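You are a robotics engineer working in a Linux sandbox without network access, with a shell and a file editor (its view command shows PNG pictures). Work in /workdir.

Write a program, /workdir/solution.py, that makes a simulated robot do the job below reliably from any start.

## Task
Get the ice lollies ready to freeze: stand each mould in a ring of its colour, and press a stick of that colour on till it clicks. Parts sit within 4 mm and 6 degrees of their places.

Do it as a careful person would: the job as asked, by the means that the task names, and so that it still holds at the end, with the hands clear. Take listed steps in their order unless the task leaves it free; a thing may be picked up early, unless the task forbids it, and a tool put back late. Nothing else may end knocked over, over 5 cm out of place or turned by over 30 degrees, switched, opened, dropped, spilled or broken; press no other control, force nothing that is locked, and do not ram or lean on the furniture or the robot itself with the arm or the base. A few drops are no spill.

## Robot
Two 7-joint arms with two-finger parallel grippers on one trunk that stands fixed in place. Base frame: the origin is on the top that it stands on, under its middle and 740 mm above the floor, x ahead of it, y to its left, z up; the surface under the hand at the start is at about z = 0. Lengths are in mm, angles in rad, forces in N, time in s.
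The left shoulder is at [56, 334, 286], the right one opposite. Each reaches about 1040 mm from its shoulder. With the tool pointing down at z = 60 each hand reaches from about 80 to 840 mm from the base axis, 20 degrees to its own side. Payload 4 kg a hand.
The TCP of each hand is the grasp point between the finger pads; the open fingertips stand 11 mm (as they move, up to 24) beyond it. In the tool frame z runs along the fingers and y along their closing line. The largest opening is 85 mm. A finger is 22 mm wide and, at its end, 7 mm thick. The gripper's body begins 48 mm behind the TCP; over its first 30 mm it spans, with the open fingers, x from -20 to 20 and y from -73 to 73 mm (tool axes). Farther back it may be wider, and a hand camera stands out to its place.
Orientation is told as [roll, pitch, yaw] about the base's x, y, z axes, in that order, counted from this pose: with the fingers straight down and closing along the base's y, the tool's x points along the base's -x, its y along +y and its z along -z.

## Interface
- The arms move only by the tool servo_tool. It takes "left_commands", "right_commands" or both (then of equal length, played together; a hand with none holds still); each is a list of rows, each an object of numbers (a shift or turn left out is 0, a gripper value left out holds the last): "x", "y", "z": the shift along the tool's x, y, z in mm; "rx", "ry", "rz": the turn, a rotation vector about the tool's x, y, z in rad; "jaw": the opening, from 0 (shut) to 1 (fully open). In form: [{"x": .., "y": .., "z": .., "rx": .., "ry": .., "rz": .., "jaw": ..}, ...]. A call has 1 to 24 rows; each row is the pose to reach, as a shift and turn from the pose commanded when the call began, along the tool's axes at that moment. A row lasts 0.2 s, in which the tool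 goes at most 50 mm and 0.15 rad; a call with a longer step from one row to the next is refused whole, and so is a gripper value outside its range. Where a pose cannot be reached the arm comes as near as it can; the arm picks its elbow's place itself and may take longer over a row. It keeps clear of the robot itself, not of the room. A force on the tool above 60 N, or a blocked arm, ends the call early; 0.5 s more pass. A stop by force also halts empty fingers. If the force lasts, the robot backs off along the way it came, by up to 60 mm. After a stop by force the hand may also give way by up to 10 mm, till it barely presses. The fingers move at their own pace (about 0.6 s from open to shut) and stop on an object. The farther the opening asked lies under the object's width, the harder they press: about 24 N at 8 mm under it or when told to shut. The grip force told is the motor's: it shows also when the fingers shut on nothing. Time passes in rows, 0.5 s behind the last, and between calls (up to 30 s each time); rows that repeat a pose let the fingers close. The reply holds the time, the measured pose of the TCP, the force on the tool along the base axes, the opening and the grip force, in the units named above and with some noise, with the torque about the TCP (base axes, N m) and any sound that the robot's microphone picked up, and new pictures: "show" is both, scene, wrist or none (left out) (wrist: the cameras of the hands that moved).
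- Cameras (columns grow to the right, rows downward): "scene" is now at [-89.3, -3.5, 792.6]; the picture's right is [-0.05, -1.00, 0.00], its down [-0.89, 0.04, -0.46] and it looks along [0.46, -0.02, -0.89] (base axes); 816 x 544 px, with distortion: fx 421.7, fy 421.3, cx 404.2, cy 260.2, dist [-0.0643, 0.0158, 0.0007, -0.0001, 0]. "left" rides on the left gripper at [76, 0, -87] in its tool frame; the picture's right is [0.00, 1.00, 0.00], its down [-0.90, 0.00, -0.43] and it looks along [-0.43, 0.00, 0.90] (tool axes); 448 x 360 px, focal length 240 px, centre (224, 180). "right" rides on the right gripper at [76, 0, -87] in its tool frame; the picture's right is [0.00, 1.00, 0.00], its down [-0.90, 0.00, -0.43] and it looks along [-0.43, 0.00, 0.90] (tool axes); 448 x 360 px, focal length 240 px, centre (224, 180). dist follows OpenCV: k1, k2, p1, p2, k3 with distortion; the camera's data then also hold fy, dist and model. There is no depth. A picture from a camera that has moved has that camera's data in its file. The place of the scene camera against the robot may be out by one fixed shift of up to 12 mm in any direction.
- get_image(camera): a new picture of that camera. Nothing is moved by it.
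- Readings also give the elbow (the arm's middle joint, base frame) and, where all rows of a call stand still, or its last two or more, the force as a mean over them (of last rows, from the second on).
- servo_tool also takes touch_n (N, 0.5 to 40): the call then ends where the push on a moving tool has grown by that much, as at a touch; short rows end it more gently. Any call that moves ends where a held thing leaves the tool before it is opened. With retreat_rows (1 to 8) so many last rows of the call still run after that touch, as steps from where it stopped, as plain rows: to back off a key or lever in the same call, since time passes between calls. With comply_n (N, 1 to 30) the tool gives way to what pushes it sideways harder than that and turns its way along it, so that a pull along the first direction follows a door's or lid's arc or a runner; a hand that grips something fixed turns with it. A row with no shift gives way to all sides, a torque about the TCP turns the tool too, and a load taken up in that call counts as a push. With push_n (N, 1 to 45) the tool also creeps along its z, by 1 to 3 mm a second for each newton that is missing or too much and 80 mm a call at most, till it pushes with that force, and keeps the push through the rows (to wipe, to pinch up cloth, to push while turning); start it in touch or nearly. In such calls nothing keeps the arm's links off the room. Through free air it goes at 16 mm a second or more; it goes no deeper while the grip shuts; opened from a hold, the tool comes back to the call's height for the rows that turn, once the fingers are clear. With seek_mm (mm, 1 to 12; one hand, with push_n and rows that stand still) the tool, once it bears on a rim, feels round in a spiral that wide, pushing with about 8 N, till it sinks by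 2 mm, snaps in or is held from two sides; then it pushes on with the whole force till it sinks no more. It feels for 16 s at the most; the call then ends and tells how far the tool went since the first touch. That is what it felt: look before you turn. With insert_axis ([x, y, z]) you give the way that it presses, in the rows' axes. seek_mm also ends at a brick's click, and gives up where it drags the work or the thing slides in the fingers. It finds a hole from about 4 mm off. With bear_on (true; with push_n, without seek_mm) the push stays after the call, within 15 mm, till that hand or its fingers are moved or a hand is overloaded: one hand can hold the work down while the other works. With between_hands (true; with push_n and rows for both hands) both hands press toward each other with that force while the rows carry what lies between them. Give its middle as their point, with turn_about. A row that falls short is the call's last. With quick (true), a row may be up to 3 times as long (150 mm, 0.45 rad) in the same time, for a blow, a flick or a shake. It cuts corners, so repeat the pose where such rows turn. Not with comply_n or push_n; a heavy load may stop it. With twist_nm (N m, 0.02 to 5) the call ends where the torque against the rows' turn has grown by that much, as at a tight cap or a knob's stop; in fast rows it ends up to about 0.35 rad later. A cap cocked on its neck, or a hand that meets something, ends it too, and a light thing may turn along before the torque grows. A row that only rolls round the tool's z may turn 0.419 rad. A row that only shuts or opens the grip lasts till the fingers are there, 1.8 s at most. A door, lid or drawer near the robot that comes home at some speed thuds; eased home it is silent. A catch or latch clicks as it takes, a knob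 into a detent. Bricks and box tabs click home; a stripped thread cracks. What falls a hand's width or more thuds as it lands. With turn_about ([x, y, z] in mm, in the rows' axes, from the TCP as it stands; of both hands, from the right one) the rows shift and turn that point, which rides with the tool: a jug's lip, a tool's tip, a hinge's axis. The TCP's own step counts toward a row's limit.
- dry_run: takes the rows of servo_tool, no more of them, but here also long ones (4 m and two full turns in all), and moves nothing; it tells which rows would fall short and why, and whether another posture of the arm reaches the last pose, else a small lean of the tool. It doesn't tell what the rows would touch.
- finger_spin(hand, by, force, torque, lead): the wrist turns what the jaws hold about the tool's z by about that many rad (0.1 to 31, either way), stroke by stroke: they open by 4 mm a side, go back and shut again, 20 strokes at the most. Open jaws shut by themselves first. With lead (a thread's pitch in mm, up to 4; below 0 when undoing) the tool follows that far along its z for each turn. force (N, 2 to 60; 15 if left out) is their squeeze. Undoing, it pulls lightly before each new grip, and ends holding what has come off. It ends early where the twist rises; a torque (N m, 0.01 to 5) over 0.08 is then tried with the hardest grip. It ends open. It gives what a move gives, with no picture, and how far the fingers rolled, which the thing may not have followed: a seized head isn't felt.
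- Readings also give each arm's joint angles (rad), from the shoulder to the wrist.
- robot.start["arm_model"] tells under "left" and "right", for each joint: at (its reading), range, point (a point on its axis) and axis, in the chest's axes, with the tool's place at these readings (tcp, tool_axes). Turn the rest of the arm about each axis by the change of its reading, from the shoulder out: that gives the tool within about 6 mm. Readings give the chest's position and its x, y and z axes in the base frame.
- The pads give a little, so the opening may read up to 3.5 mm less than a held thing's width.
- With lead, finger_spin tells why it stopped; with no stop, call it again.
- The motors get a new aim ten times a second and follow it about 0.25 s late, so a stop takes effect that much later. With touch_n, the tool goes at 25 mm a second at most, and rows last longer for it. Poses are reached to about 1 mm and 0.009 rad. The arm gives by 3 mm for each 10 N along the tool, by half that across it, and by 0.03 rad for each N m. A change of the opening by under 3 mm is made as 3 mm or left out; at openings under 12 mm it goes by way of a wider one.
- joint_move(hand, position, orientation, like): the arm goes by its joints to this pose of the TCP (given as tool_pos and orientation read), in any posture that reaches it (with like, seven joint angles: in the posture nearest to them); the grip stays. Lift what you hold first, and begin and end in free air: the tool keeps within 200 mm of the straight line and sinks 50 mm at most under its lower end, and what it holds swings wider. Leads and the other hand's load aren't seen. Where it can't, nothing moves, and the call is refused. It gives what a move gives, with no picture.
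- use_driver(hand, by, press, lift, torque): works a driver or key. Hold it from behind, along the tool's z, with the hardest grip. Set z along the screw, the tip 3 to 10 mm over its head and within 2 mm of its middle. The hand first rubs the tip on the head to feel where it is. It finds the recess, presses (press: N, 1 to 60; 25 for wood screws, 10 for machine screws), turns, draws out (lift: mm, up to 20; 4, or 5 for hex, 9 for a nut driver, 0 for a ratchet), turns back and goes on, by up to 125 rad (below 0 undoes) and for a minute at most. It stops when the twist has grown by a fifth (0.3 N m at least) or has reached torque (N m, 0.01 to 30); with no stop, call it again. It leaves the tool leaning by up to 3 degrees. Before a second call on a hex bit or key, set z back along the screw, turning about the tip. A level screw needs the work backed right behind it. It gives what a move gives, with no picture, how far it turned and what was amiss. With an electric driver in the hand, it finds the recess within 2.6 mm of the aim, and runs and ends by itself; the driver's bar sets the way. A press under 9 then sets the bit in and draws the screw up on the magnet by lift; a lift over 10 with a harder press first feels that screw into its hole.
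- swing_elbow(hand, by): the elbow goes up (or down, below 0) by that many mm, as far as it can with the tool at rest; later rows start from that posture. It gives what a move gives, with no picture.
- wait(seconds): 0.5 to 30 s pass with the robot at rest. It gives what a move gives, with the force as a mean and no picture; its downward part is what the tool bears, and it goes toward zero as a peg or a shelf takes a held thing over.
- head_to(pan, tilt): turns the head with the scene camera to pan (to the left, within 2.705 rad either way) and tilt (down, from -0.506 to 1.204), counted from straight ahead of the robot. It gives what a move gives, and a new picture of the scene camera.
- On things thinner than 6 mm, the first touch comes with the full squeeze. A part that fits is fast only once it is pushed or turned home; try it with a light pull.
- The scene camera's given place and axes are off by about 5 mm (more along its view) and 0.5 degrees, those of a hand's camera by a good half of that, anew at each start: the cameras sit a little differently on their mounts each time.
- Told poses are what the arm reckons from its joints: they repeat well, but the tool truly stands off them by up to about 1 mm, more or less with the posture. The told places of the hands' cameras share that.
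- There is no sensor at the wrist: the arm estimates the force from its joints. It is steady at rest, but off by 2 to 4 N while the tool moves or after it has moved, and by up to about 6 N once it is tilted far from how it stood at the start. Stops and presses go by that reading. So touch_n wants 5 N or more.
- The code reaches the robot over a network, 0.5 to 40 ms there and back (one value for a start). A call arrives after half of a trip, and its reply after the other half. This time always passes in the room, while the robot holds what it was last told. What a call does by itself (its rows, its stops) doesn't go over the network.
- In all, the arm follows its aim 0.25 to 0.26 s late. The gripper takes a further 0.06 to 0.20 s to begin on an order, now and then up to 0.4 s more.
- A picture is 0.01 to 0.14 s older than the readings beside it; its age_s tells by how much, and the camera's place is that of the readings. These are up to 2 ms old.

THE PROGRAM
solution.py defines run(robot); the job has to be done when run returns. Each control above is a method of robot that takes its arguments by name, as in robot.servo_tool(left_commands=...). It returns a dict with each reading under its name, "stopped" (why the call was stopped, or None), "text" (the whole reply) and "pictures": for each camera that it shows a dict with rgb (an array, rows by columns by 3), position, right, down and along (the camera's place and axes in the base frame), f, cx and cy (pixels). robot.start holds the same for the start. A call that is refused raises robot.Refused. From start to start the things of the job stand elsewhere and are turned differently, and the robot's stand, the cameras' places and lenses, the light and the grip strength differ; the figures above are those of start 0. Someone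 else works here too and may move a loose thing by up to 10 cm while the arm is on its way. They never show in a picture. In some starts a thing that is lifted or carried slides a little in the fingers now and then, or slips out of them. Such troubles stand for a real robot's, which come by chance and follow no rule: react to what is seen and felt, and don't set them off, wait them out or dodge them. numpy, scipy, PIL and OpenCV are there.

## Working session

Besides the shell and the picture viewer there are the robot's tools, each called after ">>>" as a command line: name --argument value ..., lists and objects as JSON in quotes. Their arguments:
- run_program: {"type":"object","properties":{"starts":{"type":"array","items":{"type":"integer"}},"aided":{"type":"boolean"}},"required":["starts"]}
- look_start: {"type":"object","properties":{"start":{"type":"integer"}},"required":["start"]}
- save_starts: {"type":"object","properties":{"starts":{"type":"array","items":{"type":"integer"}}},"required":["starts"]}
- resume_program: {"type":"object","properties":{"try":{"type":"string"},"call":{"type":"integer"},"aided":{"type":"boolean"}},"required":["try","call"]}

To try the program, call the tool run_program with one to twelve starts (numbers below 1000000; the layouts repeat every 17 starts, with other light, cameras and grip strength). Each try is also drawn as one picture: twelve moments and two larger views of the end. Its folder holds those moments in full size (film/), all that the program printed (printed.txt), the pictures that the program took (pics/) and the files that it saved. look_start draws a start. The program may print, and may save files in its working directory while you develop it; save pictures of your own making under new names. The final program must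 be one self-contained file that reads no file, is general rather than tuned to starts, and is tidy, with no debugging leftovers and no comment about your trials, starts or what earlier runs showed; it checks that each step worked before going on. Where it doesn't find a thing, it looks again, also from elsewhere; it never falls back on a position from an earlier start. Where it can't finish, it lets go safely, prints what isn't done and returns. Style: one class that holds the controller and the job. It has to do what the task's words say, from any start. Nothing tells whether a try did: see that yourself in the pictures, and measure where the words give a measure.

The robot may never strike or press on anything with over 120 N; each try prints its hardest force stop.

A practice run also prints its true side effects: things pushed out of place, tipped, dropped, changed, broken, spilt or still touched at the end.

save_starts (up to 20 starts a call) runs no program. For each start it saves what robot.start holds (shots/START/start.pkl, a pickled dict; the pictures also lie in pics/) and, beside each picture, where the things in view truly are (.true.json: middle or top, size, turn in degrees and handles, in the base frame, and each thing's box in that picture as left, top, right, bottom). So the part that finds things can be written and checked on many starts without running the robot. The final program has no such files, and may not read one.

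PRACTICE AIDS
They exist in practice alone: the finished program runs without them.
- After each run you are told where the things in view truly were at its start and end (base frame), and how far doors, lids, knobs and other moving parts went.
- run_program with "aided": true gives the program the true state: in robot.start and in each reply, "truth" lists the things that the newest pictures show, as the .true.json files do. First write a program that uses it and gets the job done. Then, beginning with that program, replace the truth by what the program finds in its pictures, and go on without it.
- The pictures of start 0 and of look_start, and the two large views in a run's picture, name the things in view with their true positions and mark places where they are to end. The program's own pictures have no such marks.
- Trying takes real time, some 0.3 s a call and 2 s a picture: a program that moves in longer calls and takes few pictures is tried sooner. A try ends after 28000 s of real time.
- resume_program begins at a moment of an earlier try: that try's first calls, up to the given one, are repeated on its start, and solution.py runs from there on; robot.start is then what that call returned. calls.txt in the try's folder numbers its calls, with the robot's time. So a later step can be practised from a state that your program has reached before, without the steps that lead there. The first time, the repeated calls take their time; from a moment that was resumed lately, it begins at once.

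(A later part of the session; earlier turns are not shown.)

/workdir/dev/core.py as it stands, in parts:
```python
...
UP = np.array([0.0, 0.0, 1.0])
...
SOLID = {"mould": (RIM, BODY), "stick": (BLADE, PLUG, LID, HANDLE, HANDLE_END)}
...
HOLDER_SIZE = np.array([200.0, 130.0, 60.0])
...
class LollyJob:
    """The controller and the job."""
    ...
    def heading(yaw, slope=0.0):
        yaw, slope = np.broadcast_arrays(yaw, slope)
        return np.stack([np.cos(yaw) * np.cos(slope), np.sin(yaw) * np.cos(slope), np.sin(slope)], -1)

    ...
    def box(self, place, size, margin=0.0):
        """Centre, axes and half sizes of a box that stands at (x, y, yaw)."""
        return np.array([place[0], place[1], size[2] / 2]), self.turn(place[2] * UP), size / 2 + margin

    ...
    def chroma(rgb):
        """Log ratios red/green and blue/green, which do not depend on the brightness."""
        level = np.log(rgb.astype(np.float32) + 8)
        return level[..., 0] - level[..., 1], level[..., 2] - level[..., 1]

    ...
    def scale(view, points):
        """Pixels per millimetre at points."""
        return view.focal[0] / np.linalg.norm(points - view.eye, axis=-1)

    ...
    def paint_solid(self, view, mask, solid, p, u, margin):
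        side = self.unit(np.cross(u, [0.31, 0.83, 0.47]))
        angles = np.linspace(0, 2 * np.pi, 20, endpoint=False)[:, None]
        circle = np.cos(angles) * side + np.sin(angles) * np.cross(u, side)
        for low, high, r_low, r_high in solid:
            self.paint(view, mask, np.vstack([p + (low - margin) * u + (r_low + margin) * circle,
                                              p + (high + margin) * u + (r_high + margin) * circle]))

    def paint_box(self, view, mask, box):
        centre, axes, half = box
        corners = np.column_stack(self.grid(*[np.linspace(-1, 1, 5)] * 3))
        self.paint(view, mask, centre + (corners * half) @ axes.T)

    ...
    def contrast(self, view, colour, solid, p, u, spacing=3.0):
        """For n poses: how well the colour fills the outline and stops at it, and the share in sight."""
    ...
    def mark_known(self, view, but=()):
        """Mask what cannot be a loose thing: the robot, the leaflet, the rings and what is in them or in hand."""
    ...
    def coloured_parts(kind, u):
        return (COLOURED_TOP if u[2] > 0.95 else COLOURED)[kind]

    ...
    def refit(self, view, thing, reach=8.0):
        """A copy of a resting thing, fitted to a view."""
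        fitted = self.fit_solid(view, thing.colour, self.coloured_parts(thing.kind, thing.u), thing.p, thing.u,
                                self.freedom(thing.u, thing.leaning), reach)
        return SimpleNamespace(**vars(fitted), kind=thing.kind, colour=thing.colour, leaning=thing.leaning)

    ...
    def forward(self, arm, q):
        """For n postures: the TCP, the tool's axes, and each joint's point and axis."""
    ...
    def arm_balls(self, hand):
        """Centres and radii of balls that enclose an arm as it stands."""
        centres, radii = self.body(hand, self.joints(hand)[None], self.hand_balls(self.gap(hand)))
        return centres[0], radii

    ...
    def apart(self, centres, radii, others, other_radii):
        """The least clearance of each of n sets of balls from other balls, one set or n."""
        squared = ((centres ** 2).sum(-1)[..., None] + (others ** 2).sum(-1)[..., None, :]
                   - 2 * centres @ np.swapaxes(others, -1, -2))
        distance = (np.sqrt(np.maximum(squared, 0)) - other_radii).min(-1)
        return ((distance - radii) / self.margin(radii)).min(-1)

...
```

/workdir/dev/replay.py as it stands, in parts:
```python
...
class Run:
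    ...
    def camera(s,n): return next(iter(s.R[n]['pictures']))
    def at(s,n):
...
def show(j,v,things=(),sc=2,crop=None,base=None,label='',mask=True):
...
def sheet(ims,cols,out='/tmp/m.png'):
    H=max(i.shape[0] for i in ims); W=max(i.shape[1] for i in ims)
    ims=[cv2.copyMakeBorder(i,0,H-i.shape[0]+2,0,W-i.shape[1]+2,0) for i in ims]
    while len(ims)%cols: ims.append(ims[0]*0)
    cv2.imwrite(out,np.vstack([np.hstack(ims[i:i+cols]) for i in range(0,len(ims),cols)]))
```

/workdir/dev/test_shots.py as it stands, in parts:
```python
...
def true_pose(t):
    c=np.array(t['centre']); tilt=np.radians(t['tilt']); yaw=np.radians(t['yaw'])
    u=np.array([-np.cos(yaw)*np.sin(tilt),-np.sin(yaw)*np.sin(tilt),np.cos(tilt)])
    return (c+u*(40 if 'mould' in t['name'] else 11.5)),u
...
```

>>> run_program --starts '[22,0,3,9]' --aided true

```text
start 22: the program ran to its end; ended at 6 s after 3 calls; force stops 0; side effects: none; picture: runs/014_start22/film.png
truly, at the start (base frame, mm): lolly stand middle [451.0, -28.0, 25.0], turned 161.0 degrees; green lolly mould middle [525.0, 348.0, 40.0], turned -107.0 degrees; purple lolly mould middle [190.0, 399.0, 40.0], turned 91.0 degrees; orange lolly mould middle [451.0, 173.0, 40.0], turned 58.0 degrees; orange lolly mould middle [317.0, 170.0, 40.0], turned -123.0 degrees; green lolly mould middle [397.0, 312.0, 40.0], turned 162.0 degrees; purple lolly mould middle [288.0, 311.0, 40.0], turned -42.0 degrees; green lolly stick middle [214.0, -146.0, 23.0], turned 121.0 degrees; purple lolly stick middle [346.0, -460.0, 23.0], turned 179.0 degrees; orange lolly stick middle [176.0, -260.0, 23.0], turned -171.0 degrees; orange lolly stick middle [495.0, -340.0, 23.0], turned -176.0 degrees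; green lolly stick middle [150.0, -358.0, 23.0], turned -91.0 degrees; purple lolly stick middle [215.0, 4.0, 23.0], turned 39.0 degrees; stick holder middle [340.0, -270.0, 30.0], turned -90.0 degrees; leaflet middle [711.0, 30.0, 133.0], turned -89.0 degrees
truly, at the end (base frame, mm): lolly stand middle [451.0, -28.0, 25.0], turned 161.0 degrees; green lolly mould middle [525.0, 348.0, 40.0], turned -107.0 degrees; orange lolly mould middle [451.0, 173.0, 40.0], turned 58.0 degrees; orange lolly mould middle [317.0, 170.0, 40.0], turned -123.0 degrees; green lolly mould middle [397.0, 312.0, 40.0], turned 162.0 degrees; purple lolly mould middle [288.0, 311.0, 40.0], turned -42.0 degrees; purple lolly stick middle [346.0, -460.0, 23.0], turned 179.0 degrees; orange lolly stick middle [495.0, -340.0, 23.0], turned -176.0 degrees; stick holder middle [340.0, -270.0, 30.0], turned -90.0 degrees; leaflet middle [711.0, 30.0, 133.0], turned -89.0 degrees

start 0: the program ran to its end; ended at 6 s after 3 calls; force stops 0; side effects: none; picture: runs/014_start0/film.png
truly, at the start (base frame, mm): lolly stand middle [350.0, 12.0, 25.0], turned -90.0 degrees; green lolly mould middle [535.0, 195.0, 40.0], turned 37.0 degrees; purple lolly mould middle [351.0, 415.0, 40.0], turned 127.0 degrees; orange lolly mould middle [428.0, 201.0, 40.0], turned -106.0 degrees; orange lolly mould middle [198.0, 207.0, 40.0], turned -14.0 degrees; green lolly mould middle [218.0, 44.0, 40.0], turned -37.0 degrees; purple lolly mould middle [493.0, 96.0, 40.0], turned 120.0 degrees; green lolly stick middle [220.0, -306.0, 23.0], turned -69.0 degrees; purple lolly stick middle [473.0, -303.0, 23.0], turned 2.0 degrees; orange lolly stick middle [166.0, 114.0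, 23.0], turned 4.0 degrees; orange lolly stick middle [494.0, -205.0, 23.0], turned -167.0 degrees; green lolly stick middle [371.0, -447.0, 23.0], turned 13.0 degrees; purple lolly stick middle [199.0, -137.0, 23.0], turned -156.0 degrees; stick holder middle [340.0, -270.0, 30.0], turned -90.0 degrees; leaflet middle [697.0, -34.0, 133.0], turned -88.0 degrees
truly, at the end (base frame, mm): lolly stand middle [350.0, 12.0, 25.0], turned -90.0 degrees; green lolly mould middle [535.0, 195.0, 40.0], turned 37.0 degrees; purple lolly mould middle [351.0, 415.0, 40.0], turned 127.0 degrees; orange lolly mould middle [428.0, 201.0, 40.0], turned -106.0 degrees; orange lolly mould middle [198.0, 207.0, 40.0], turned -14.0 degrees; green lolly mould middle [218.0, 44.0, 40.0], turned -37.0 degrees; purple lolly mould middle [493.0, 96.0, 40.0], turned 120.0 degrees; green lolly stick middle [220.0, -306.0, 23.0], turned -69.0 degrees; purple lolly stick middle [473.0, -303.0, 23.0], turned 2.0 degrees; orange lolly stick middle [494.0, -205.0, 23.0], turned -167.0 degrees; green lolly stick middle [371.0, -447.0, 23.0], turned 13.0 degrees; purple lolly stick middle [199.0, -137.0, 23.0], turned -156.0 degrees; stick holder middle [340.0, -270.0, 30.0], turned -90.0 degrees; leaflet middle [697.0, -34.0, 133.0], turned -88.0 degrees

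start 3: the program ran to its end; ended at 6 s after 3 calls; force stops 0; side effects: none; picture: runs/014_start3/film.png
truly, at the start (base frame, mm): lolly stand middle [300.0, 50.0, 25.0], turned -90.0 degrees; green lolly mould middle [417.0, 151.0, 40.0], turned 91.0 degrees; purple lolly mould middle [154.0, 334.0, 40.0], turned -30.0 degrees; orange lolly mould middle [238.0, 357.0, 40.0], turned -178.0 degrees; orange lolly mould middle [154.0, 137.0, 40.0], turned -119.0 degrees; green lolly mould middle [424.0, 229.0, 40.0], turned -44.0 degrees; purple lolly mould middle [353.0, 288.0, 40.0], turned 25.0 degrees; green lolly stick middle [433.0, -81.0, 23.0], turned -112.0 degrees; purple lolly stick middle [531.0, -152.0, 23.0], turned -143.0 degrees; orange lolly stick middle [253.0, -151.0, 56.0], turned -88.0 degrees; orange lolly stick middle [101.0, -157.0, 23.0], turned -142.0 degrees; green lolly stick middle [473.0, -346.0, 23.0], turned -149.0 degrees; purple lolly stick middle [256.0, -215.0, 56.0], turned -88.0 degrees; leaflet middle [607.0, 134.0, 133.0], turned -84.0 degrees; stick holder middle [291.0, -214.0, 30.0], turned -88.0 degrees
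truly, at the end (base frame, mm): lolly stand middle [300.0, 50.0, 25.0], turned -90.0 degrees; green lolly mould middle [417.0, 151.0, 40.0], turned 91.0 degrees; green lolly mould middle [424.0, 229.0, 40.0], turned -44.0 degrees; purple lolly mould middle [353.0, 288.0, 40.0], turned 25.0 degrees; green lolly stick middle [433.0, -81.0, 23.0], turned -112.0 degrees; purple lolly stick middle [531.0, -152.0, 23.0], turned -143.0 degrees; green lolly stick middle [473.0, -346.0, 23.0], turned -149.0 degrees; leaflet middle [607.0, 134.0, 133.0], turned -84.0 degrees; stick holder middle [291.0, -214.0, 30.0], turned -88.0 degrees

start 9: the program ran to its end; ended at 6 s after 3 calls; force stops 0; side effects: none; picture: runs/014_start9/film.png
truly, at the start (base frame, mm): lolly stand middle [366.0, -29.0, 25.0], turned -83.0 degrees; green lolly mould middle [89.0, 215.0, 40.0], turned -126.0 degrees; purple lolly mould middle [177.0, 121.0, 40.0], turned 29.0 degrees; orange lolly mould middle [246.0, 287.0, 40.0], turned -133.0 degrees; orange lolly mould middle [400.0, 198.0, 40.0], turned -115.0 degrees; green lolly mould middle [158.0, 388.0, 40.0], turned 2.0 degrees; purple lolly mould middle [444.0, 297.0, 40.0], turned 148.0 degrees; green lolly stick middle [467.0, -250.0, 23.0], turned 119.0 degrees; purple lolly stick middle [195.0, -138.0, 23.0], turned 44.0 degrees; orange lolly stick middle [305.0, -206.0, 56.0], turned -90.0 degrees; orange lolly stick middle [228.0, -264.0, 23.0], turned 138.0 degrees; green lolly stick middle [201.0, -25.0, 23.0], turned -58.0 degrees; purple lolly stick middle [161.0, -387.0, 23.0], turned -88.0 degrees; stick holder middle [340.0, -270.0, 30.0], turned -90.0 degrees; leaflet middle [671.0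, 21.0, 133.0], turned -100.0 degrees
truly, at the end (base frame, mm): lolly stand middle [366.0, -29.0, 25.0], turned -83.0 degrees; orange lolly mould middle [400.0, 198.0, 40.0], turned -115.0 degrees; purple lolly mould middle [444.0, 297.0, 40.0], turned 148.0 degrees; green lolly stick middle [467.0, -250.0, 23.0], turned 119.0 degrees; orange lolly stick middle [305.0, -206.0, 56.0], turned -90.0 degrees; stick holder middle [340.0, -270.0, 30.0], turned -90.0 degrees; leaflet middle [671.0, 21.0, 133.0], turned -100.0 degrees
```

```bash
cd /workdir && python3 -c "
import cv2,glob,numpy as np
rows=[]
for s in (22,0,3,9):
    f=sorted(glob.glob(f'runs/014_start{s}/pics/*scene.png'))[1:]
    rows.append(np.hstack([cv2.resize(cv2.imread(x),None,fx=.55,fy=.55,interpolation=cv2.INTER_AREA) for x in f]))
cv2.imwrite('/tmp/m.png',np.vstack(rows))
"; cat runs/014_start22/pics/001_scene.json
```

```text
{"position": [-52.5, -0.2, 889.2], "right": [-0.0012, -1.0, 0.0], "down": [-0.0995, 0.0001, -0.995], "along": [0.995, -0.0012, -0.0995], "f": 383.0, "cx": 404.2, "cy": 260.2, "fy": 382.7, "dist": [-0.0643, 0.0158, 0.0007, -0.0001, 0], "model": "radial", "age_s": 0.04}
```

View /tmp/m.png

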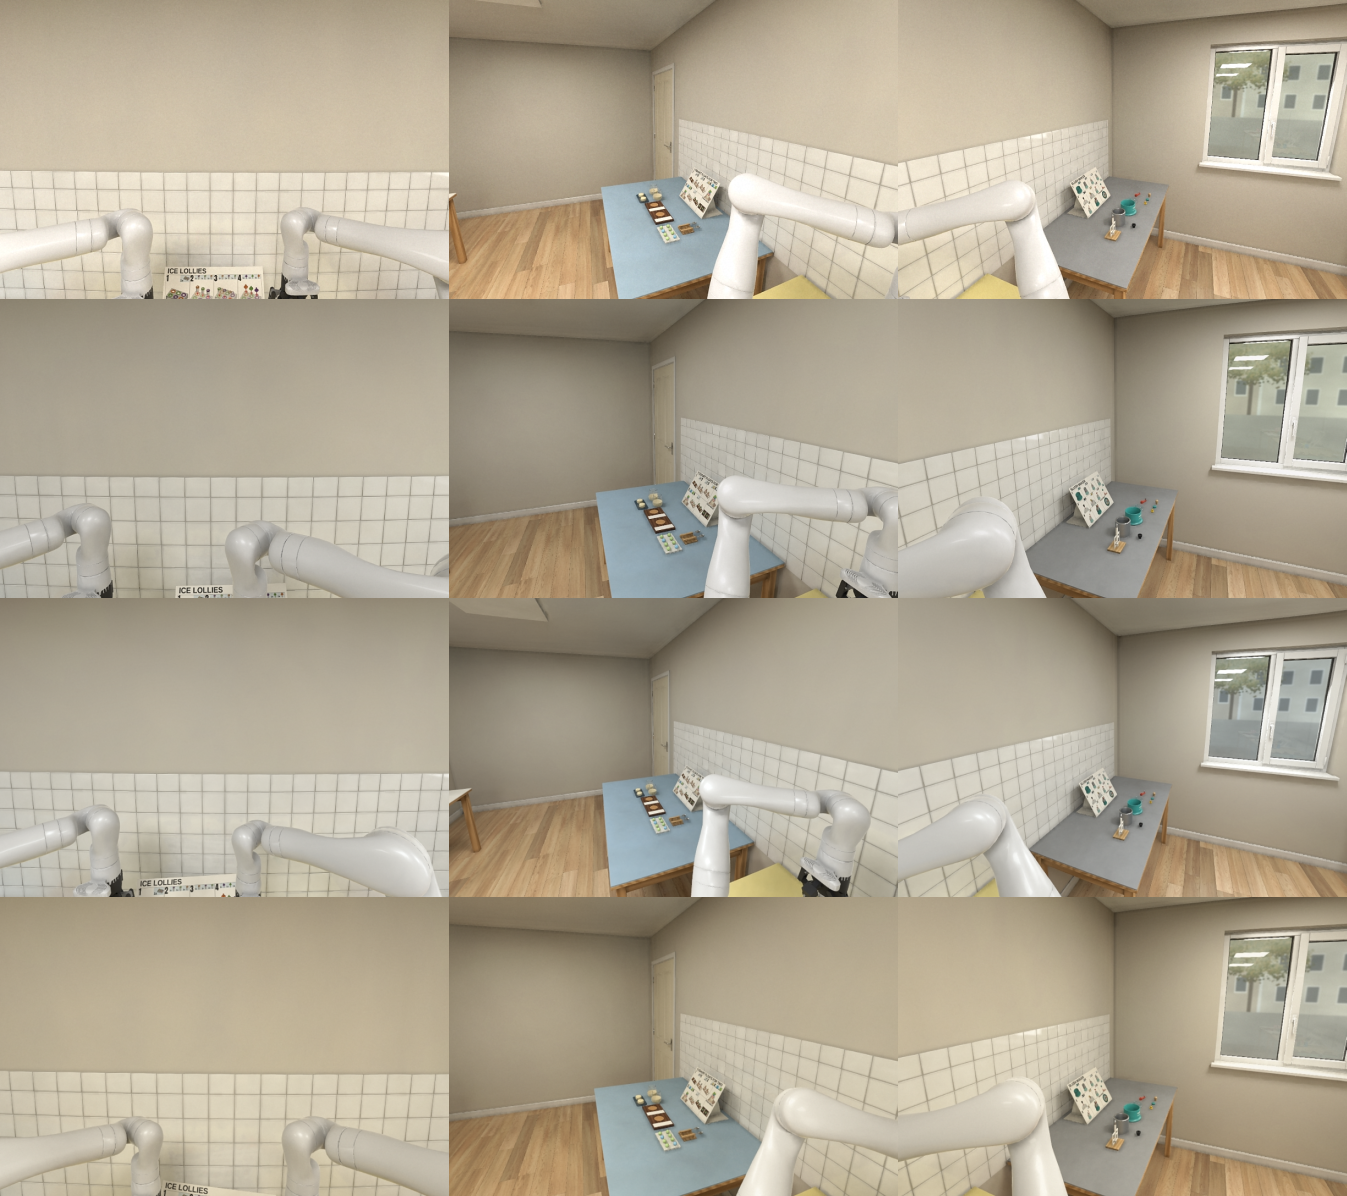

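```bash
cd /workdir && cat > /tmp/a.py <<'EOF'
import sys; sys.path.insert(0,'dev')
from replay import *
r=Run('013_start22'); j=r.j
np.set_printoptions(precision=2,suppress=True,linewidth=200)
for n in range(303,318):
    R=r.R[n]; name,k=r.K[n]
    if 'refused' in R: print(n,name,'REFUSED',k['hand'],np.array(k['like'])); continue
    if name=='get_image': continue
    j.state=R
    print(n,name,k.get('hand'),'L',np.array(R['left_tool_pos']),np.array(R['left_joint angles']),R['left_ft_force'],'\n      R',np.array(R['right_tool_pos']),np.array(R['right_joint angles']),R['right_ft_force'],'apart',j.apart(*j.arm_balls('right'),*j.arm_balls('left')), 'like',np.array(k.get('like',[])))
print(r.R[311]['text']); print(r.R[312]['text'])
EOF
python3 /tmp/a.py
```

```text
303 servo_tool None L [369.3 472.7 436.3] [-0.34 -0.    0.1   1.45  0.    1.6  -2.5 ] [-1.1, -0.3, -1.1] 
      R [ 532.3 -338.8   34.8] [-0.45  1.14 -0.93  1.37  0.79  1.37  2.62] [0.2, 1.7, 1.2] apart 27.249626507694607 like []
304 servo_tool None L [369.3 472.7 436.3] [-0.34  0.    0.1   1.45  0.    1.6  -2.5 ] [-0.9, -0.3, -1.1] 
      R [ 530.8 -338.2  185.1] [-0.46  0.93 -1.02  1.24  0.64  1.64  2.71] [2.1, 3.6, -1.2] apart 26.941061261278254 like []
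305 joint_move right L [369.3 472.7 436.3] [-0.34 -0.    0.1   1.45  0.    1.6  -2.5 ] [-0.7, -0.4, -1.1] 
      R [ 760.  -243.4  503. ] [-0.51  0.55 -1.18  1.25  1.06  0.81  2.34] [2.0, -0.7, -0.1] apart 26.290376008139937 like [-0.52  0.57 -1.23  1.25  1.1   0.82  2.32]
306 joint_move REFUSED right [-0.59  0.21 -1.44  1.27  1.56  0.    1.93]
307 joint_move right L [369.3 472.7 436.3] [-0.34  0.    0.1   1.45  0.    1.6  -2.5 ] [-1.0, -0.4, -1.1] 
      R [ 711.9 -117.2  726.3] [-0.54  0.37 -1.29  1.25  1.28  0.4   2.15] [0.8, -0.3, 1.3] apart 25.57136379819743 like [-0.56  0.39 -1.33  1.26  1.33  0.41  2.12]
308 joint_move REFUSED right [-0.59  0.21 -1.44  1.27  1.56  0.    1.93]
309 joint_move right L [369.3 472.8 436.2] [-0.34  0.    0.1   1.45  0.    1.6  -2.5 ] [-0.9, -0.5, -1.1] 
      R [639.2 -37.9 812.2] [-0.56  0.29 -1.36  1.26  1.41  0.19  2.04] [2.5, -0.1, 3.0] apart 23.481553706973187 like [-0.57  0.3  -1.38  1.26  1.44  0.21  2.02]
310 joint_move right L [369.2 472.7 436.4] [-0.34 -0.    0.1   1.45  0.    1.6  -2.5 ] [-1.2, -0.6, -0.5] 
      R [541.6  46.8 863.2] [-0.58  0.2  -1.41  1.27  1.56 -0.02  1.91] [2.0, 0.0, -1.5] apart 21.29169610043478 like [-0.59  0.21 -1.44  1.27  1.56  0.    1.93]
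311 joint_move right L [369.8 473.3 434.4] [-0.34  0.    0.1   1.45  0.    1.6  -2.5 ] [0.1, -1.0, 0.7] 
      R [574.8  44.9 842. ] [-0.45  0.24 -1.27  1.26  1.47 -0.01  2.05] [7.7, 14.0, -27.7] apart 21.878736723285197 like [-0.64  0.56 -1.18  1.54  1.96 -0.43  2.05]
312 joint_move right L [369.6 473.3 435.7] [-0.34  0.    0.1   1.45  0.    1.6  -2.5 ] [0.2, 0.6, -3.2] 
      R [529.6  26.9 901.1] [-0.7   0.17 -1.43  1.23  1.64 -0.15  1.86] [-14.8, 32.1, -24.3] apart 22.510905947627734 like [-0.41  0.56 -0.88  1.39  1.88 -0.68  2.15]
314 joint_move REFUSED right [-0.7   0.5  -1.34  1.47  1.1   0.44  1.38]
315 joint_move right L [369.6 474.6 433.8] [-0.34  0.    0.1   1.46  0.    1.59 -2.49] [-0.4, -0.1, 0.0] 
      R [673.3 -89.7 758.2] [-0.7   0.32 -1.37  1.35  1.37  0.13  1.61] [1.3, 0.3, 1.9] apart 25.619064643117706 like [-0.7   0.33 -1.39  1.35  1.37  0.14  1.62]
316 joint_move right L [369.6 474.6 433.8] [-0.34  0.    0.1   1.46  0.    1.59 -2.49] [-0.5, 0.1, -0.1] 
      R [ 724.2 -175.8  542.5] [-0.7   0.48 -1.31  1.48  1.06  0.41  1.41] [0.0, 1.2, 0.5] apart 26.41574888276484 like [-0.7   0.5  -1.34  1.47  1.1   0.44  1.38]
317 joint_move right L [369.6 474.6 433.7] [-0.34  0.    0.1   1.46  0.    1.59 -2.49] [-0.4, 0.0, -0.1] 
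      R [ 499.4 -226.3  185.2] [-0.69  0.82 -1.26  1.71  0.57  1.04  0.91] [1.2, 2.7, 0.7] apart 27.35487005142638 like [-0.7   0.83 -1.26  1.71  0.57  1.04  0.91]
t: 486.6
left_tool_pos: [369.8, 473.3, 434.4]
left_orientation: [0.054, -0.07, -0.21]
left_ft_force: [0.1, -1.0, 0.7]
left_torque: [0.12, -0.11, 0.48]
left_finger_gap: 36.5
left_grasp_force: 0.0
left_joint angles: [-0.337, 0.0, 0.099, 1.454, 0.0, 1.599, -2.498]
left_elbow: [59.1, 335.0, 707.1]
right_tool_pos: [574.8, 44.9, 842.0]
right_orientation: [-2.608, -1.297, -2.923]
right_ft_force: [7.7, 14.0, -27.7]
right_torque: [2.42, -1.6, -0.52]
right_finger_gap: 13.7
right_grasp_force: 29.8
right_joint angles: [-0.449, 0.241, -1.272, 1.258, 1.468, -0.009, 2.049]
right_elbow: [141.0, -379.9, 695.9]
chest position: [0.4, 0.2, 285.7]
chest axes: [[1.0, 0.0001, -0.0008], [-0.0001, 1.0, -0.0005], [0.0008, 0.0005, 1.0]]
head pan, tilt: [0.014, 1.073]
stops so far: 1, the hardest at 73 N
stopped (right hand): the force on the tool passed its limit at 73 N (the readings are from after the stop); the commanded pose is now the measured one
t: 487.1
left_tool_pos: [369.6, 473.3, 435.7]
left_orientation: [0.054, -0.075, -0.211]
left_ft_force: [0.2, 0.6, -3.2]
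left_torque: [-0.02, -0.07, 0.3]
left_finger_gap: 36.5
left_grasp_force: 0.0
left_joint angles: [-0.335, 0.0, 0.099, 1.45, 0.0, 1.6, -2.498]
left_elbow: [58.1, 334.9, 706.8]
right_tool_pos: [529.6, 26.9, 901.1]
right_orientation: [-2.558, -1.173, -2.934]
right_ft_force: [-14.8, 32.1, -24.3]
right_torque: [3.12, -0.56, -2.94]
right_finger_gap: 13.7
right_grasp_force: 29.6
right_joint angles: [-0.705, 0.168, -1.429, 1.225, 1.635, -0.154, 1.857]
right_elbow: [101.9, -379.9, 701.9]
chest position: [-0.1, 0.5, 285.7]
chest axes: [[1.0, -0.0001, 0.0008], [0.0001, 1.0, -0.0015], [-0.0008, 0.0015, 1.0]]
head pan, tilt: [0.014, 1.073]
stops so far: 2, the hardest at 74 N
stopped (right hand): the force on the tool passed its limit at 74 N (the readings are from after the stop); the commanded pose is now the measured one
```

```bash
cd /workdir && cat > /tmp/b.py <<'EOF'
import sys; sys.path.insert(0,'dev')
from core import *; import pickle, glob
np.set_printoptions(precision=2,suppress=True,linewidth=200)
rows=[]
j=None
for d in sorted(glob.glob('runs/01[0-3]_*')):
    L=pickle.load(open(d+'/log.pkl','rb')); start=L[0][3]
    for c in start['pictures']: start['pictures'][c]['rgb']=cv2.imread(f'{d}/pics/000_{c}.png')[:,:,::-1]
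    j=LollyJob(SimpleNamespace(start=start)); last=start
    for n,name,k,r in L[1:]:
        if name=='joint_move':
            h=k['hand']; a=np.array(last[h+'_joint angles']); b=np.array(k['like'])
            tcp,fr,pts,ax=j.forward(j.arms[h],np.linspace(a,b,30))
            s=np.linalg.svd(np.concatenate([np.cross(ax,tcp[:,None]-pts)/300,ax],2),compute_uv=False)[:,-1]
            ref='refused' in r
            rows.append((s.min(),s[0],s[-1],ref,0 if ref else np.abs(np.array(r[h+'_joint angles'])-b).max(),0 if ref else np.linalg.norm(r[h+'_ft_force']),tcp[:,2].max(),np.abs(b-a).max(), 0 if ref else (r['t']-last['t'])))
        if 'refused' not in r and name!='get_image': last=r
A=np.array(rows,float); print(len(A))
for lo,hi in zip((0,.02,.04,.06,.08,.1,.12,.15,.2,.3),(.02,.04,.06,.08,.1,.12,.15,.2,.3,9)):
    m=(A[:,0]>=lo)&(A[:,0]<hi)
    if m.any(): print(lo,hi,'n',m.sum(),'refused',A[m,3].sum(),'dev p50/p95/max',np.percentile(A[m,4],[50,95,100]),'F',np.percentile(A[m,5],[50,95,100]),'ends there',((A[:,2]>=lo)&(A[:,2]<hi)).sum())
print('z',np.percentile(A[:,6],[50,90,99,100]))
print(A[(A[:,3]>0)&(A[:,0]>.08)])
EOF
python3 /tmp/b.py
```

```text
1856
0 0.02 n 24 refused 6.0 dev p50/p95/max [0.02 0.42 0.55] F [ 2.38 28.02 42.89] ends there 7
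0.02 0.04 n 25 refused 8.0 dev p50/p95/max [0.02 0.08 0.11] F [2.04 7.68 7.97] ends there 4
0.04 0.06 n 36 refused 12.0 dev p50/p95/max [0.02 0.06 0.07] F [1.92 4.06 5.6 ] ends there 14
0.06 0.08 n 21 refused 1.0 dev p50/p95/max [0.04 0.11 0.18] F [2.32 5.04 5.07] ends there 9
0.08 0.1 n 26 refused 2.0 dev p50/p95/max [0.02 0.05 0.07] F [2.37 5.32 5.89] ends there 28
0.1 0.12 n 11 refused 0.0 dev p50/p95/max [0.02 0.12 0.18] F [2.25 3.14 3.27] ends there 9
0.12 0.15 n 39 refused 0.0 dev p50/p95/max [0.03 0.13 0.23] F [2.36 4.07 6.82] ends there 32
0.15 0.2 n 49 refused 0.0 dev p50/p95/max [0.03 0.17 0.3 ] F [2.43 4.88 5.26] ends there 41
0.2 0.3 n 223 refused 0.0 dev p50/p95/max [0.02 0.08 0.65] F [2.   3.49 6.76] ends there 167
0.3 9 n 1402 refused 2.0 dev p50/p95/max [0.02 0.17 0.7 ] F [1.87 3.9  7.64] ends there 1545
z [269.73 436.42 692.82 900.79]
[[  0.08   0.12   0.12   1.     0.     0.   486.93   0.62   0.  ]
 [  0.41   0.41   0.44   1.     0.     0.   268.19   2.8    0.  ]
 [  0.09   0.13   0.17   1.     0.     0.   435.46   0.83   0.  ]
 [  0.43   0.47   0.43   1.     0.     0.   264.84   2.73   0.  ]]
```

```bash
cd /workdir && cat > /tmp/c.py <<'EOF'
import sys; sys.path.insert(0,'dev')
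from replay import *
import glob
cases=[]
for d in sorted(glob.glob('runs/01[0-3]_*')):
    r=Run(d)
    for n in r.views:
        R=r.R[n]
        for t in R.get('truth') or []:
            if t['name'].endswith('mould') and t['tilt']>60 and t['centre'][2]<25 and not ('load' in R and R['load']['kind']=='mould' and R['load']['colour']==t['name'].split()[0]):
                cases.append((d,n,r.camera(n),t))
pickle.dump(cases,open('/tmp/lying.pkl','wb'))
import collections
print(collections.Counter((d,t['name'],c=='scene') for d,n,c,t in cases))
print(cases[0])
EOF
python3 /tmp/c.py; cat dev/test_shots.py | head -30
```

```text
Counter({('runs/012_start10', 'green lolly mould', False): 72, ('runs/013_start22', 'orange lolly mould', False): 49, ('runs/012_start10', 'green lolly mould', True): 35, ('runs/013_start25', 'green lolly mould', False): 22, ('runs/013_start28', 'orange lolly mould', False): 18, ('runs/013_start22', 'orange lolly mould', True): 15, ('runs/013_start22', 'purple lolly mould', False): 11, ('runs/011_start5', 'purple lolly mould', False): 8, ('runs/013_start25', 'green lolly mould', True): 8, ('runs/013_start28', 'green lolly mould', False): 6, ('runs/013_start22', 'purple lolly mould', True): 5, ('runs/013_start28', 'orange lolly mould', True): 4, ('runs/011_start5', 'purple lolly mould', True): 2, ('runs/013_start28', 'green lolly mould', True): 2})
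('runs/011_start5', 126, 'right', {'name': 'purple lolly mould', 'centre': [509.0, 152.0, 17.0], 'size': [39.0, 39.0, 80.0], 'yaw': -83.0, 'tilt': 85, 'foot_top_z': [-8.0, 41.0]})
import sys; sys.path.insert(0,'dev')
from core import *; import pickle, time
from colstat import truth
def true_pose(t):
    c=np.array(t['centre']); tilt=np.radians(t['tilt']); yaw=np.radians(t['yaw'])
    u=np.array([-np.cos(yaw)*np.sin(tilt),-np.sin(yaw)*np.sin(tilt),np.cos(tilt)])
    return (c+u*(40 if 'mould' in t['name'] else 11.5)),u
def draw(j,v,things):
    im=v.rgb[:,:,::-1].astype(np.uint8).copy(); im[v.robot]=im[v.robot]*0.6+np.array([100,0,0])
    im=cv2.resize(im,None,fx=2,fy=2,interpolation=cv2.INTER_CUBIC)
    def pts(P,col):
        for x,y in j.project(v,P.reshape(-1,3)):
            if 0<=x<v.shape[1] and 0<=y<v.shape[0]: cv2.circle(im,(int(2*x+1),int(2*y+1)),1,col,-1)
    def box(b,col):
        c,A,h=b; t=np.linspace(-1,1,40)
        for k in range(3):
            for a in(-1,1):
                for bb in(-1,1):
                    L=np.zeros((40,3)); L[:,k]=t; L[:,(k+1)%3]=a; L[:,(k+2)%3]=bb; pts(c+(L*h)@A.T,col)
    for t in things:
        P,N,o=j.outline(v,OPAQUE[t.kind],t.p,t.u,2.); pts(P[o],(0,0,255))
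        x,y=j.project(v,t.p); cv2.putText(im,'%s %.2f'%(t.kind[0],getattr(t,'quality',0)),(int(2*x+20),int(2*y-20)),0,.5,(0,0,0),1)
    if j.stand is not None: pts(j.outline(v,OPAQUE['ring'],j.ring_centres(j.stand),np.tile(UP,(6,1)))[0],(255,0,0))
    if j.holder is not None: box(j.box(j.holder,HOLDER_SIZE),(255,0,0))
    if j.leaflet is not None: box(j.leaflet_box(),(255,0,255))
    if j.wall is not None: pts(np.array([*j.wall[:2],0])+np.linspace(-900,900,200)[:,None]*j.heading(j.wall[2]+np.pi/2),(0,0,255))
    return im
if __name__=='__main__':
  for i in map(int,sys.argv[1:]):
    t0=time.time(); s=pickle.load(open(f'shots/{i}/start.pkl','rb')); j=LollyJob(SimpleNamespace(start=s)); T=truth(i); N={t['name']:t for t in T}
```

```bash
cd /workdir && cat > /tmp/c2.py <<'EOF'
import sys; sys.path.insert(0,'dev')
from replay import *
cases=pickle.load(open('/tmp/lying.pkl','rb')); runs={}; rng=np.random.default_rng(int(sys.argv[1]))
ims=[]; import collections; seen=collections.Counter()
for k in rng.permutation(len(cases)):
    d,n,c,t=cases[k]
    key=(d,t['name'])
    if seen[key]>=2 or (c=='scene' and rng.random()<.7): continue
    r=runs.setdefault(d,None) or Run(d); runs[d]=r
    j,v,_=r.at(n); j.mark_known(v); p,u=true_pose(t); col=t['name'].split()[0]
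    th=SimpleNamespace(kind='mould',colour=col,p=p,u=u,leaning=False)
    st,si=j.contrast(v,col,j.coloured_parts('mould',u),p,u)
    if si[0]<.7: continue
    f=j.refit(v,th); sc=j.scale(v,p); w=62*sc; seen[key]+=1
    a=show(j,v,[f],sc=105/w,crop=(p-40*u,w),label='%s#%d q%.2f s%.2f'%(d[-2:],n,f.quality,st[0])); b=show(j,v,[],sc=105/w,crop=(p-40*u,w),base=v.maps[col],mask=False)
    ims.append(np.hstack([a,b]))
    if len(ims)==15: break
sheet(ims,3)
EOF
python3 /tmp/c2.py 0
```

```text
(no output)
```

View /tmp/m.png

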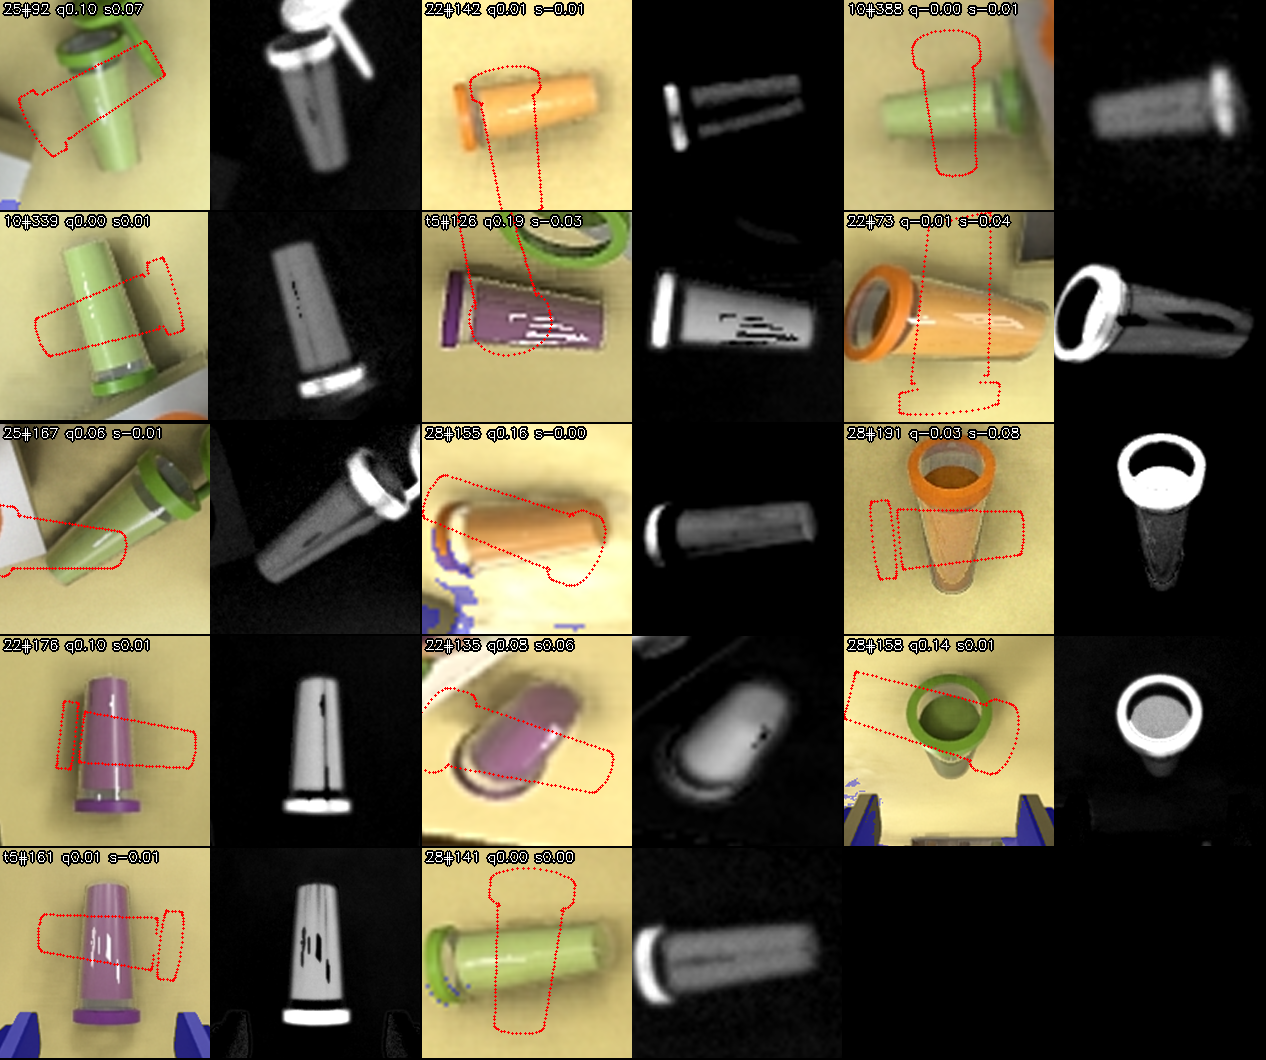

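```bash
cd /workdir && cat > /tmp/c3.py <<'EOF'
import sys; sys.path.insert(0,'dev')
from replay import *
import collections
cases=pickle.load(open('/tmp/lying.pkl','rb')); runs={}; out=[]; stats=collections.defaultdict(list)
for d,n,c,t in cases:
    if d not in runs: runs={d:Run(d)}
    r=runs[d]
    j,v,_=r.at(n); j.mark_known(v); col=t['name'].split()[0]; c0=np.array(t['centre'])
    u=j.heading(np.arange(120)*np.pi/60,.104); p=c0+40*u
    st,si=j.contrast(v,col,j.coloured_parts('mould',u[0]),p,u); k=(st*np.minimum(si/.6,1)).argmax()
    if si[k]<.6 or st[k]<.25: continue
    out.append((d,n,c,col,p[k],u[k]))
    m=np.zeros(v.shape,np.uint8); j.paint_solid(v,m,((-74,-18,9,12),),p[k],u[k],0); m=(m>0)&~v.covered
    m2=np.zeros(v.shape,np.uint8); j.paint_solid(v,m2,((-74,-18,24,28),),p[k],u[k],0); m3=np.zeros(v.shape,np.uint8); j.paint_solid(v,m3,SOLID['mould'],p[k],u[k],3); m2=(m2>0)&(m3==0)&~v.covered
    red,blue=j.chroma(v.rgb); red-=j.balance[c][0]; blue-=j.balance[c][1]
    if m.sum()>20 and m2.sum()>20: stats[col,d[-2:],c].append([*np.percentile(red[m],[10,50,90]),*np.percentile(blue[m],[10,50,90]),*np.percentile(red[m2],[10,50,90]),*np.percentile(blue[m2],[10,50,90]),v.rgb[m][:,0].mean()])
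pickle.dump(out,open('/tmp/lying2.pkl','wb')); print(len(out))
np.set_printoptions(precision=2,suppress=True,linewidth=200)
for k,v in sorted(stats.items()): a=np.median(v,0); print(k,len(v),'in red',a[:3],'blue',a[3:6],'out red',a[6:9],'blue',a[9:12],'R %.0f'%a[12],'min red50 %.2f'%np.abs(np.array(v)[:,1]).min())
EOF
python3 /tmp/c3.py; cat dev/bench_detect.py
```

```text
130
('green', '10', 'left') 3 in red [-0.17 -0.16 -0.14] blue [-0.13 -0.1   0.01] out red [-0.01 -0.    0.02] blue [-0.09 -0.04 -0.02] R 173 min red50 0.15
('green', '10', 'right') 13 in red [-0.18 -0.17 -0.13] blue [-0.14 -0.11 -0.02] out red [-0.02 -0.01  0.01] blue [-0.11 -0.02  0.01] R 176 min red50 0.16
('green', '10', 'scene') 34 in red [-0.17 -0.15 -0.12] blue [-0.11 -0.08 -0.01] out red [-0.01 -0.    0.01] blue [-0.04 -0.02 -0.  ] R 166 min red50 0.15
('green', '25', 'left') 5 in red [-0.17 -0.16 -0.14] blue [-0.12 -0.04  0.09] out red [-0.03 -0.01 -0.  ] blue [0.   0.03 0.06] R 154 min red50 0.11
('green', '25', 'right') 7 in red [-0.16 -0.15 -0.1 ] blue [-0.17 -0.07  0.11] out red [-0.02 -0.01  0.01] blue [-0.01  0.02  0.05] R 146 min red50 0.14
('green', '25', 'scene') 8 in red [-0.17 -0.16 -0.14] blue [-0.1  -0.07  0.04] out red [-0.01 -0.    0.01] blue [-0.05 -0.02 -0.  ] R 196 min red50 0.16
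('green', '28', 'left') 3 in red [-0.34 -0.16 -0.11] blue [-0.63 -0.1   0.06] out red [-0.01 -0.    0.01] blue [-0.09  0.    0.03] R 170 min red50 0.16
('green', '28', 'right') 1 in red [-0.17 -0.15 -0.1 ] blue [-0.14 -0.1  -0.04] out red [-0.02 -0.01  0.  ] blue [-0.03  0.01  0.03] R 168 min red50 0.15
('green', '28', 'scene') 2 in red [-0.17 -0.16 -0.13] blue [-0.11 -0.08  0.01] out red [-0.02 -0.01 -0.  ] blue [-0.02  0.    0.02] R 182 min red50 0.16
('orange', '22', 'left') 9 in red [0.11 0.2  0.22] blue [-0.23 -0.13  0.07] out red [-0.01  0.01  0.05] blue [-0.04 -0.    0.04] R 209 min red50 0.19
('orange', '22', 'right') 6 in red [0.02 0.21 0.26] blue [-0.25 -0.18  0.03] out red [-0.09 -0.02  0.08] blue [-0.07  0.04  0.06] R 226 min red50 0.15
('orange', '22', 'scene') 15 in red [0.07 0.15 0.19] blue [-0.22 -0.17 -0.06] out red [-0.01  0.01  0.02] blue [-0.02  0.01  0.03] R 248 min red50 0.15
('orange', '28', 'left') 1 in red [0.16 0.21 0.24] blue [-0.16 -0.1   0.02] out red [-0.09 -0.06  0.02] blue [0.04 0.11 0.27] R 205 min red50 0.21
('orange', '28', 'right') 6 in red [0.18 0.21 0.36] blue [-0.49 -0.12 -0.04] out red [0.   0.02 0.04] blue [-0.06 -0.03 -0.  ] R 194 min red50 0.19
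('orange', '28', 'scene') 4 in red [0.19 0.21 0.22] blue [-0.21 -0.18 -0.11] out red [0.   0.01 0.03] blue [-0.03 -0.01  0.01] R 210 min red50 0.21
('purple', '22', 'left') 4 in red [0.13 0.23 0.27] blue [0.47 0.58 0.63] out red [-0.    0.01  0.03] blue [-0.03  0.    0.02] R 143 min red50 0.19
('purple', '22', 'right') 1 in red [0.03 0.22 0.28] blue [0.17 0.53 0.63] out red [-0.01  0.04  0.11] blue [-0.02  0.05  0.28] R 168 min red50 0.22
('purple', '22', 'scene') 3 in red [0.11 0.22 0.27] blue [0.33 0.55 0.62] out red [0.   0.01 0.03] blue [-0.03 -0.01  0.03] R 155 min red50 0.22
('purple', 't5', 'left') 2 in red [0.09 0.22 0.27] blue [0.5  0.59 0.64] out red [-0.01  0.    0.01] blue [-0.    0.01  0.03] R 155 min red50 0.21
('purple', 't5', 'right') 1 in red [0.04 0.19 0.25] blue [0.36 0.49 0.6 ] out red [-0.01 -0.    0.03] blue [-0.05  0.01  0.02] R 135 min red50 0.19
('purple', 't5', 'scene') 2 in red [0.18 0.27 0.3 ] blue [0.46 0.61 0.65] out red [0.01 0.01 0.02] blue [-0.04 -0.02 -0.  ] R 153 min red50 0.27
"""Fresh detection on logged views, against truth."""
import sys; sys.path.insert(0,'dev')
from replay import *; import time
def match(f,T):
    c=f.p-f.u*(40 if f.kind=='mould' else 11.5)
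    C=[(np.linalg.norm(c-t['centre']),k) for k,t in enumerate(T) if t['name']==f.colour+' lolly '+f.kind]
    if not C: return 999,0,-1
    d,k=min(C); return d,np.degrees(np.arccos(np.clip(f.u[2],-1,1)))-T[k]['tilt'],k
if __name__=='__main__':
  step=int(sys.argv[1]); S=[]; bad=[]
  for d in sys.argv[2:]:
    r=Run(d)
    for n in r.views[7::step]:
        j,v,T=r.at(n)
        if j.holder is None or not j.load and max(j.state[h+'_grasp_force'] for h in HANDS)>5: continue
        for t in T:
            if t['name']=='stick holder': j.holder=np.array([*t['centre'][:2],np.radians(t['yaw'])])
        if j.load: p,R=j.pose(j.load.hand); j.load.thing.p=p+R@j.load.grip.p; j.load.thing.u=R@j.load.grip.u
        t0=time.time(); j.mark_known(v); F=j.detect(v); dt=time.time()-t0; hit=set()
        for f in F:
            e,a,k=match(f,T); hit.add(k); S.append((v.camera=='scene',f.kind=='mould',f.grain,f.quality,f.sight,e,a,f.leaning))
            if e>3+3*f.grain or abs(a)>4:
                print(d,n,v.camera,'BAD',f.colour,f.kind,f.p.round(),f.u.round(2),'q%.2f s%.2f g%.1f'%(f.quality,f.sight,f.grain),'lean'*f.leaning,'err %.1f %.0f'%(e,a))
                bad.append(show(j,v,[f],min(f.grain*2.2,6),(f.p,110/min(f.grain*2.2,6)),label='%s %d %s %.0f'%(d[-1],n,f.kind,e)))
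        for k,t in enumerate(T):
            if t['name'][-5:] in KINDS and k not in hit and t['foot_top_z'][0]<2:
                p,u=true_pose(t); s=j.contrast(v,t['name'].split()[0],j.coloured_parts(t['name'][-5:],u),p,u)
                if s[1][0]>0.7:
                    g=1/j.scale(v,p); print(d,n,v.camera,'MISS',t['name'],t['centre'],'step %.2f sight %.2f g%.1f'%(s[0][0],s[1][0],g))
                    bad.append(show(j,v,[SimpleNamespace(kind=t['name'][-5:],p=p,u=u)],min(g*2.2,6),(p,110/min(g*2.2,6)),label='%s %d MISS'%(d[-1],n)))
        if dt>10: print(d,n,'slow',dt)
  S=np.array(S,float); np.set_printoptions(precision=2,suppress=True)
  for name,m in (('scene',S[:,0]==1),('wrist far',(S[:,0]==0)&(S[:,2]>1)),('wrist near',(S[:,0]==0)&(S[:,2]<=1))):
    for kind in(0,1):
        X=S[m&(S[:,1]==kind)]
        if len(X): print(name,KINDS[1-kind],len(X),'q',np.percentile(X[:,3],[5,25,50,75]),'err',np.percentile(X[:,5],[50,90,100]),'lean',X[:,7].sum())
  if bad: sheet(bad[:40],8)
```

```bash
cd /workdir && cp -r src /tmp/src_v3 && cat > /tmp/d.py <<'EOF'
import sys; sys.path.insert(0,'dev')
from replay import *
np.set_printoptions(precision=2,suppress=True,linewidth=200)
for d in ('013_start22','013_start28','012_start10','011_start5','012_start14'):
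    r=Run(d); A={}
    for n in r.views[8::3]:
        j,v,T=r.at(n); c=v.camera
        if j.holder is None: continue
        j.mark_known(v); m=np.zeros(v.shape,np.uint8); j.paint_box(v,m,(lambda b:(b[0]+27*UP,b[1],b[2]*[.85,.8,.05]))(j.box(j.holder,HOLDER_SIZE))); m=(m>0)&~v.covered&(v.maps['coloured']<.4)
        red,blue=j.chroma(v.rgb); red-=j.balance[c][0]; blue-=j.balance[c][1]
        if m.sum()>500: A.setdefault(c,[]).append([*np.percentile(red[m],[10,50,90]),*np.percentile(blue[m],[10,50,90]),*np.percentile((red-blue)[m],[10,50,90])])
    for c,a in A.items(): print(d,c,np.median(a,0))
EOF
python3 /tmp/d.py
```

```text
013_start22 left [ 0.08  0.1   0.12  0.06  0.1   0.13 -0.05  0.    0.06]
013_start22 right [ 0.11  0.12  0.15 -0.01  0.03  0.04  0.07  0.1   0.16]
013_start22 scene [ 0.11  0.13  0.15 -0.04  0.01  0.05  0.07  0.12  0.19]
013_start28 left [ 0.1   0.11  0.13  0.04  0.08  0.12 -0.02  0.03  0.09]
013_start28 right [0.1  0.12 0.14 0.02 0.06 0.1  0.   0.05 0.12]
013_start28 scene [ 0.12  0.13  0.15 -0.04  0.01  0.05  0.07  0.12  0.19]
012_start10 right [0.09 0.11 0.13 0.02 0.06 0.09 0.   0.05 0.11]
012_start10 left [ 0.11  0.12  0.14 -0.02  0.02  0.05  0.06  0.1   0.17]
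012_start10 scene [ 0.12  0.13  0.15 -0.04  0.01  0.04  0.08  0.12  0.19]
011_start5 left [ 0.06  0.08  0.1   0.11  0.15  0.18 -0.11 -0.06 -0.01]
011_start5 right [ 0.09  0.11  0.14  0.    0.06  0.1  -0.01  0.05  0.13]
011_start5 scene [ 0.12  0.13  0.15 -0.04  0.01  0.04  0.08  0.12  0.19]
012_start14 left [ 0.09  0.11  0.14  0.01  0.05  0.1  -0.    0.06  0.12]
012_start14 right [ 0.09  0.1   0.12  0.07  0.1   0.12 -0.04 -0.    0.05]
012_start14 scene [ 0.12  0.14  0.16 -0.04  0.    0.04  0.08  0.13  0.21]
```

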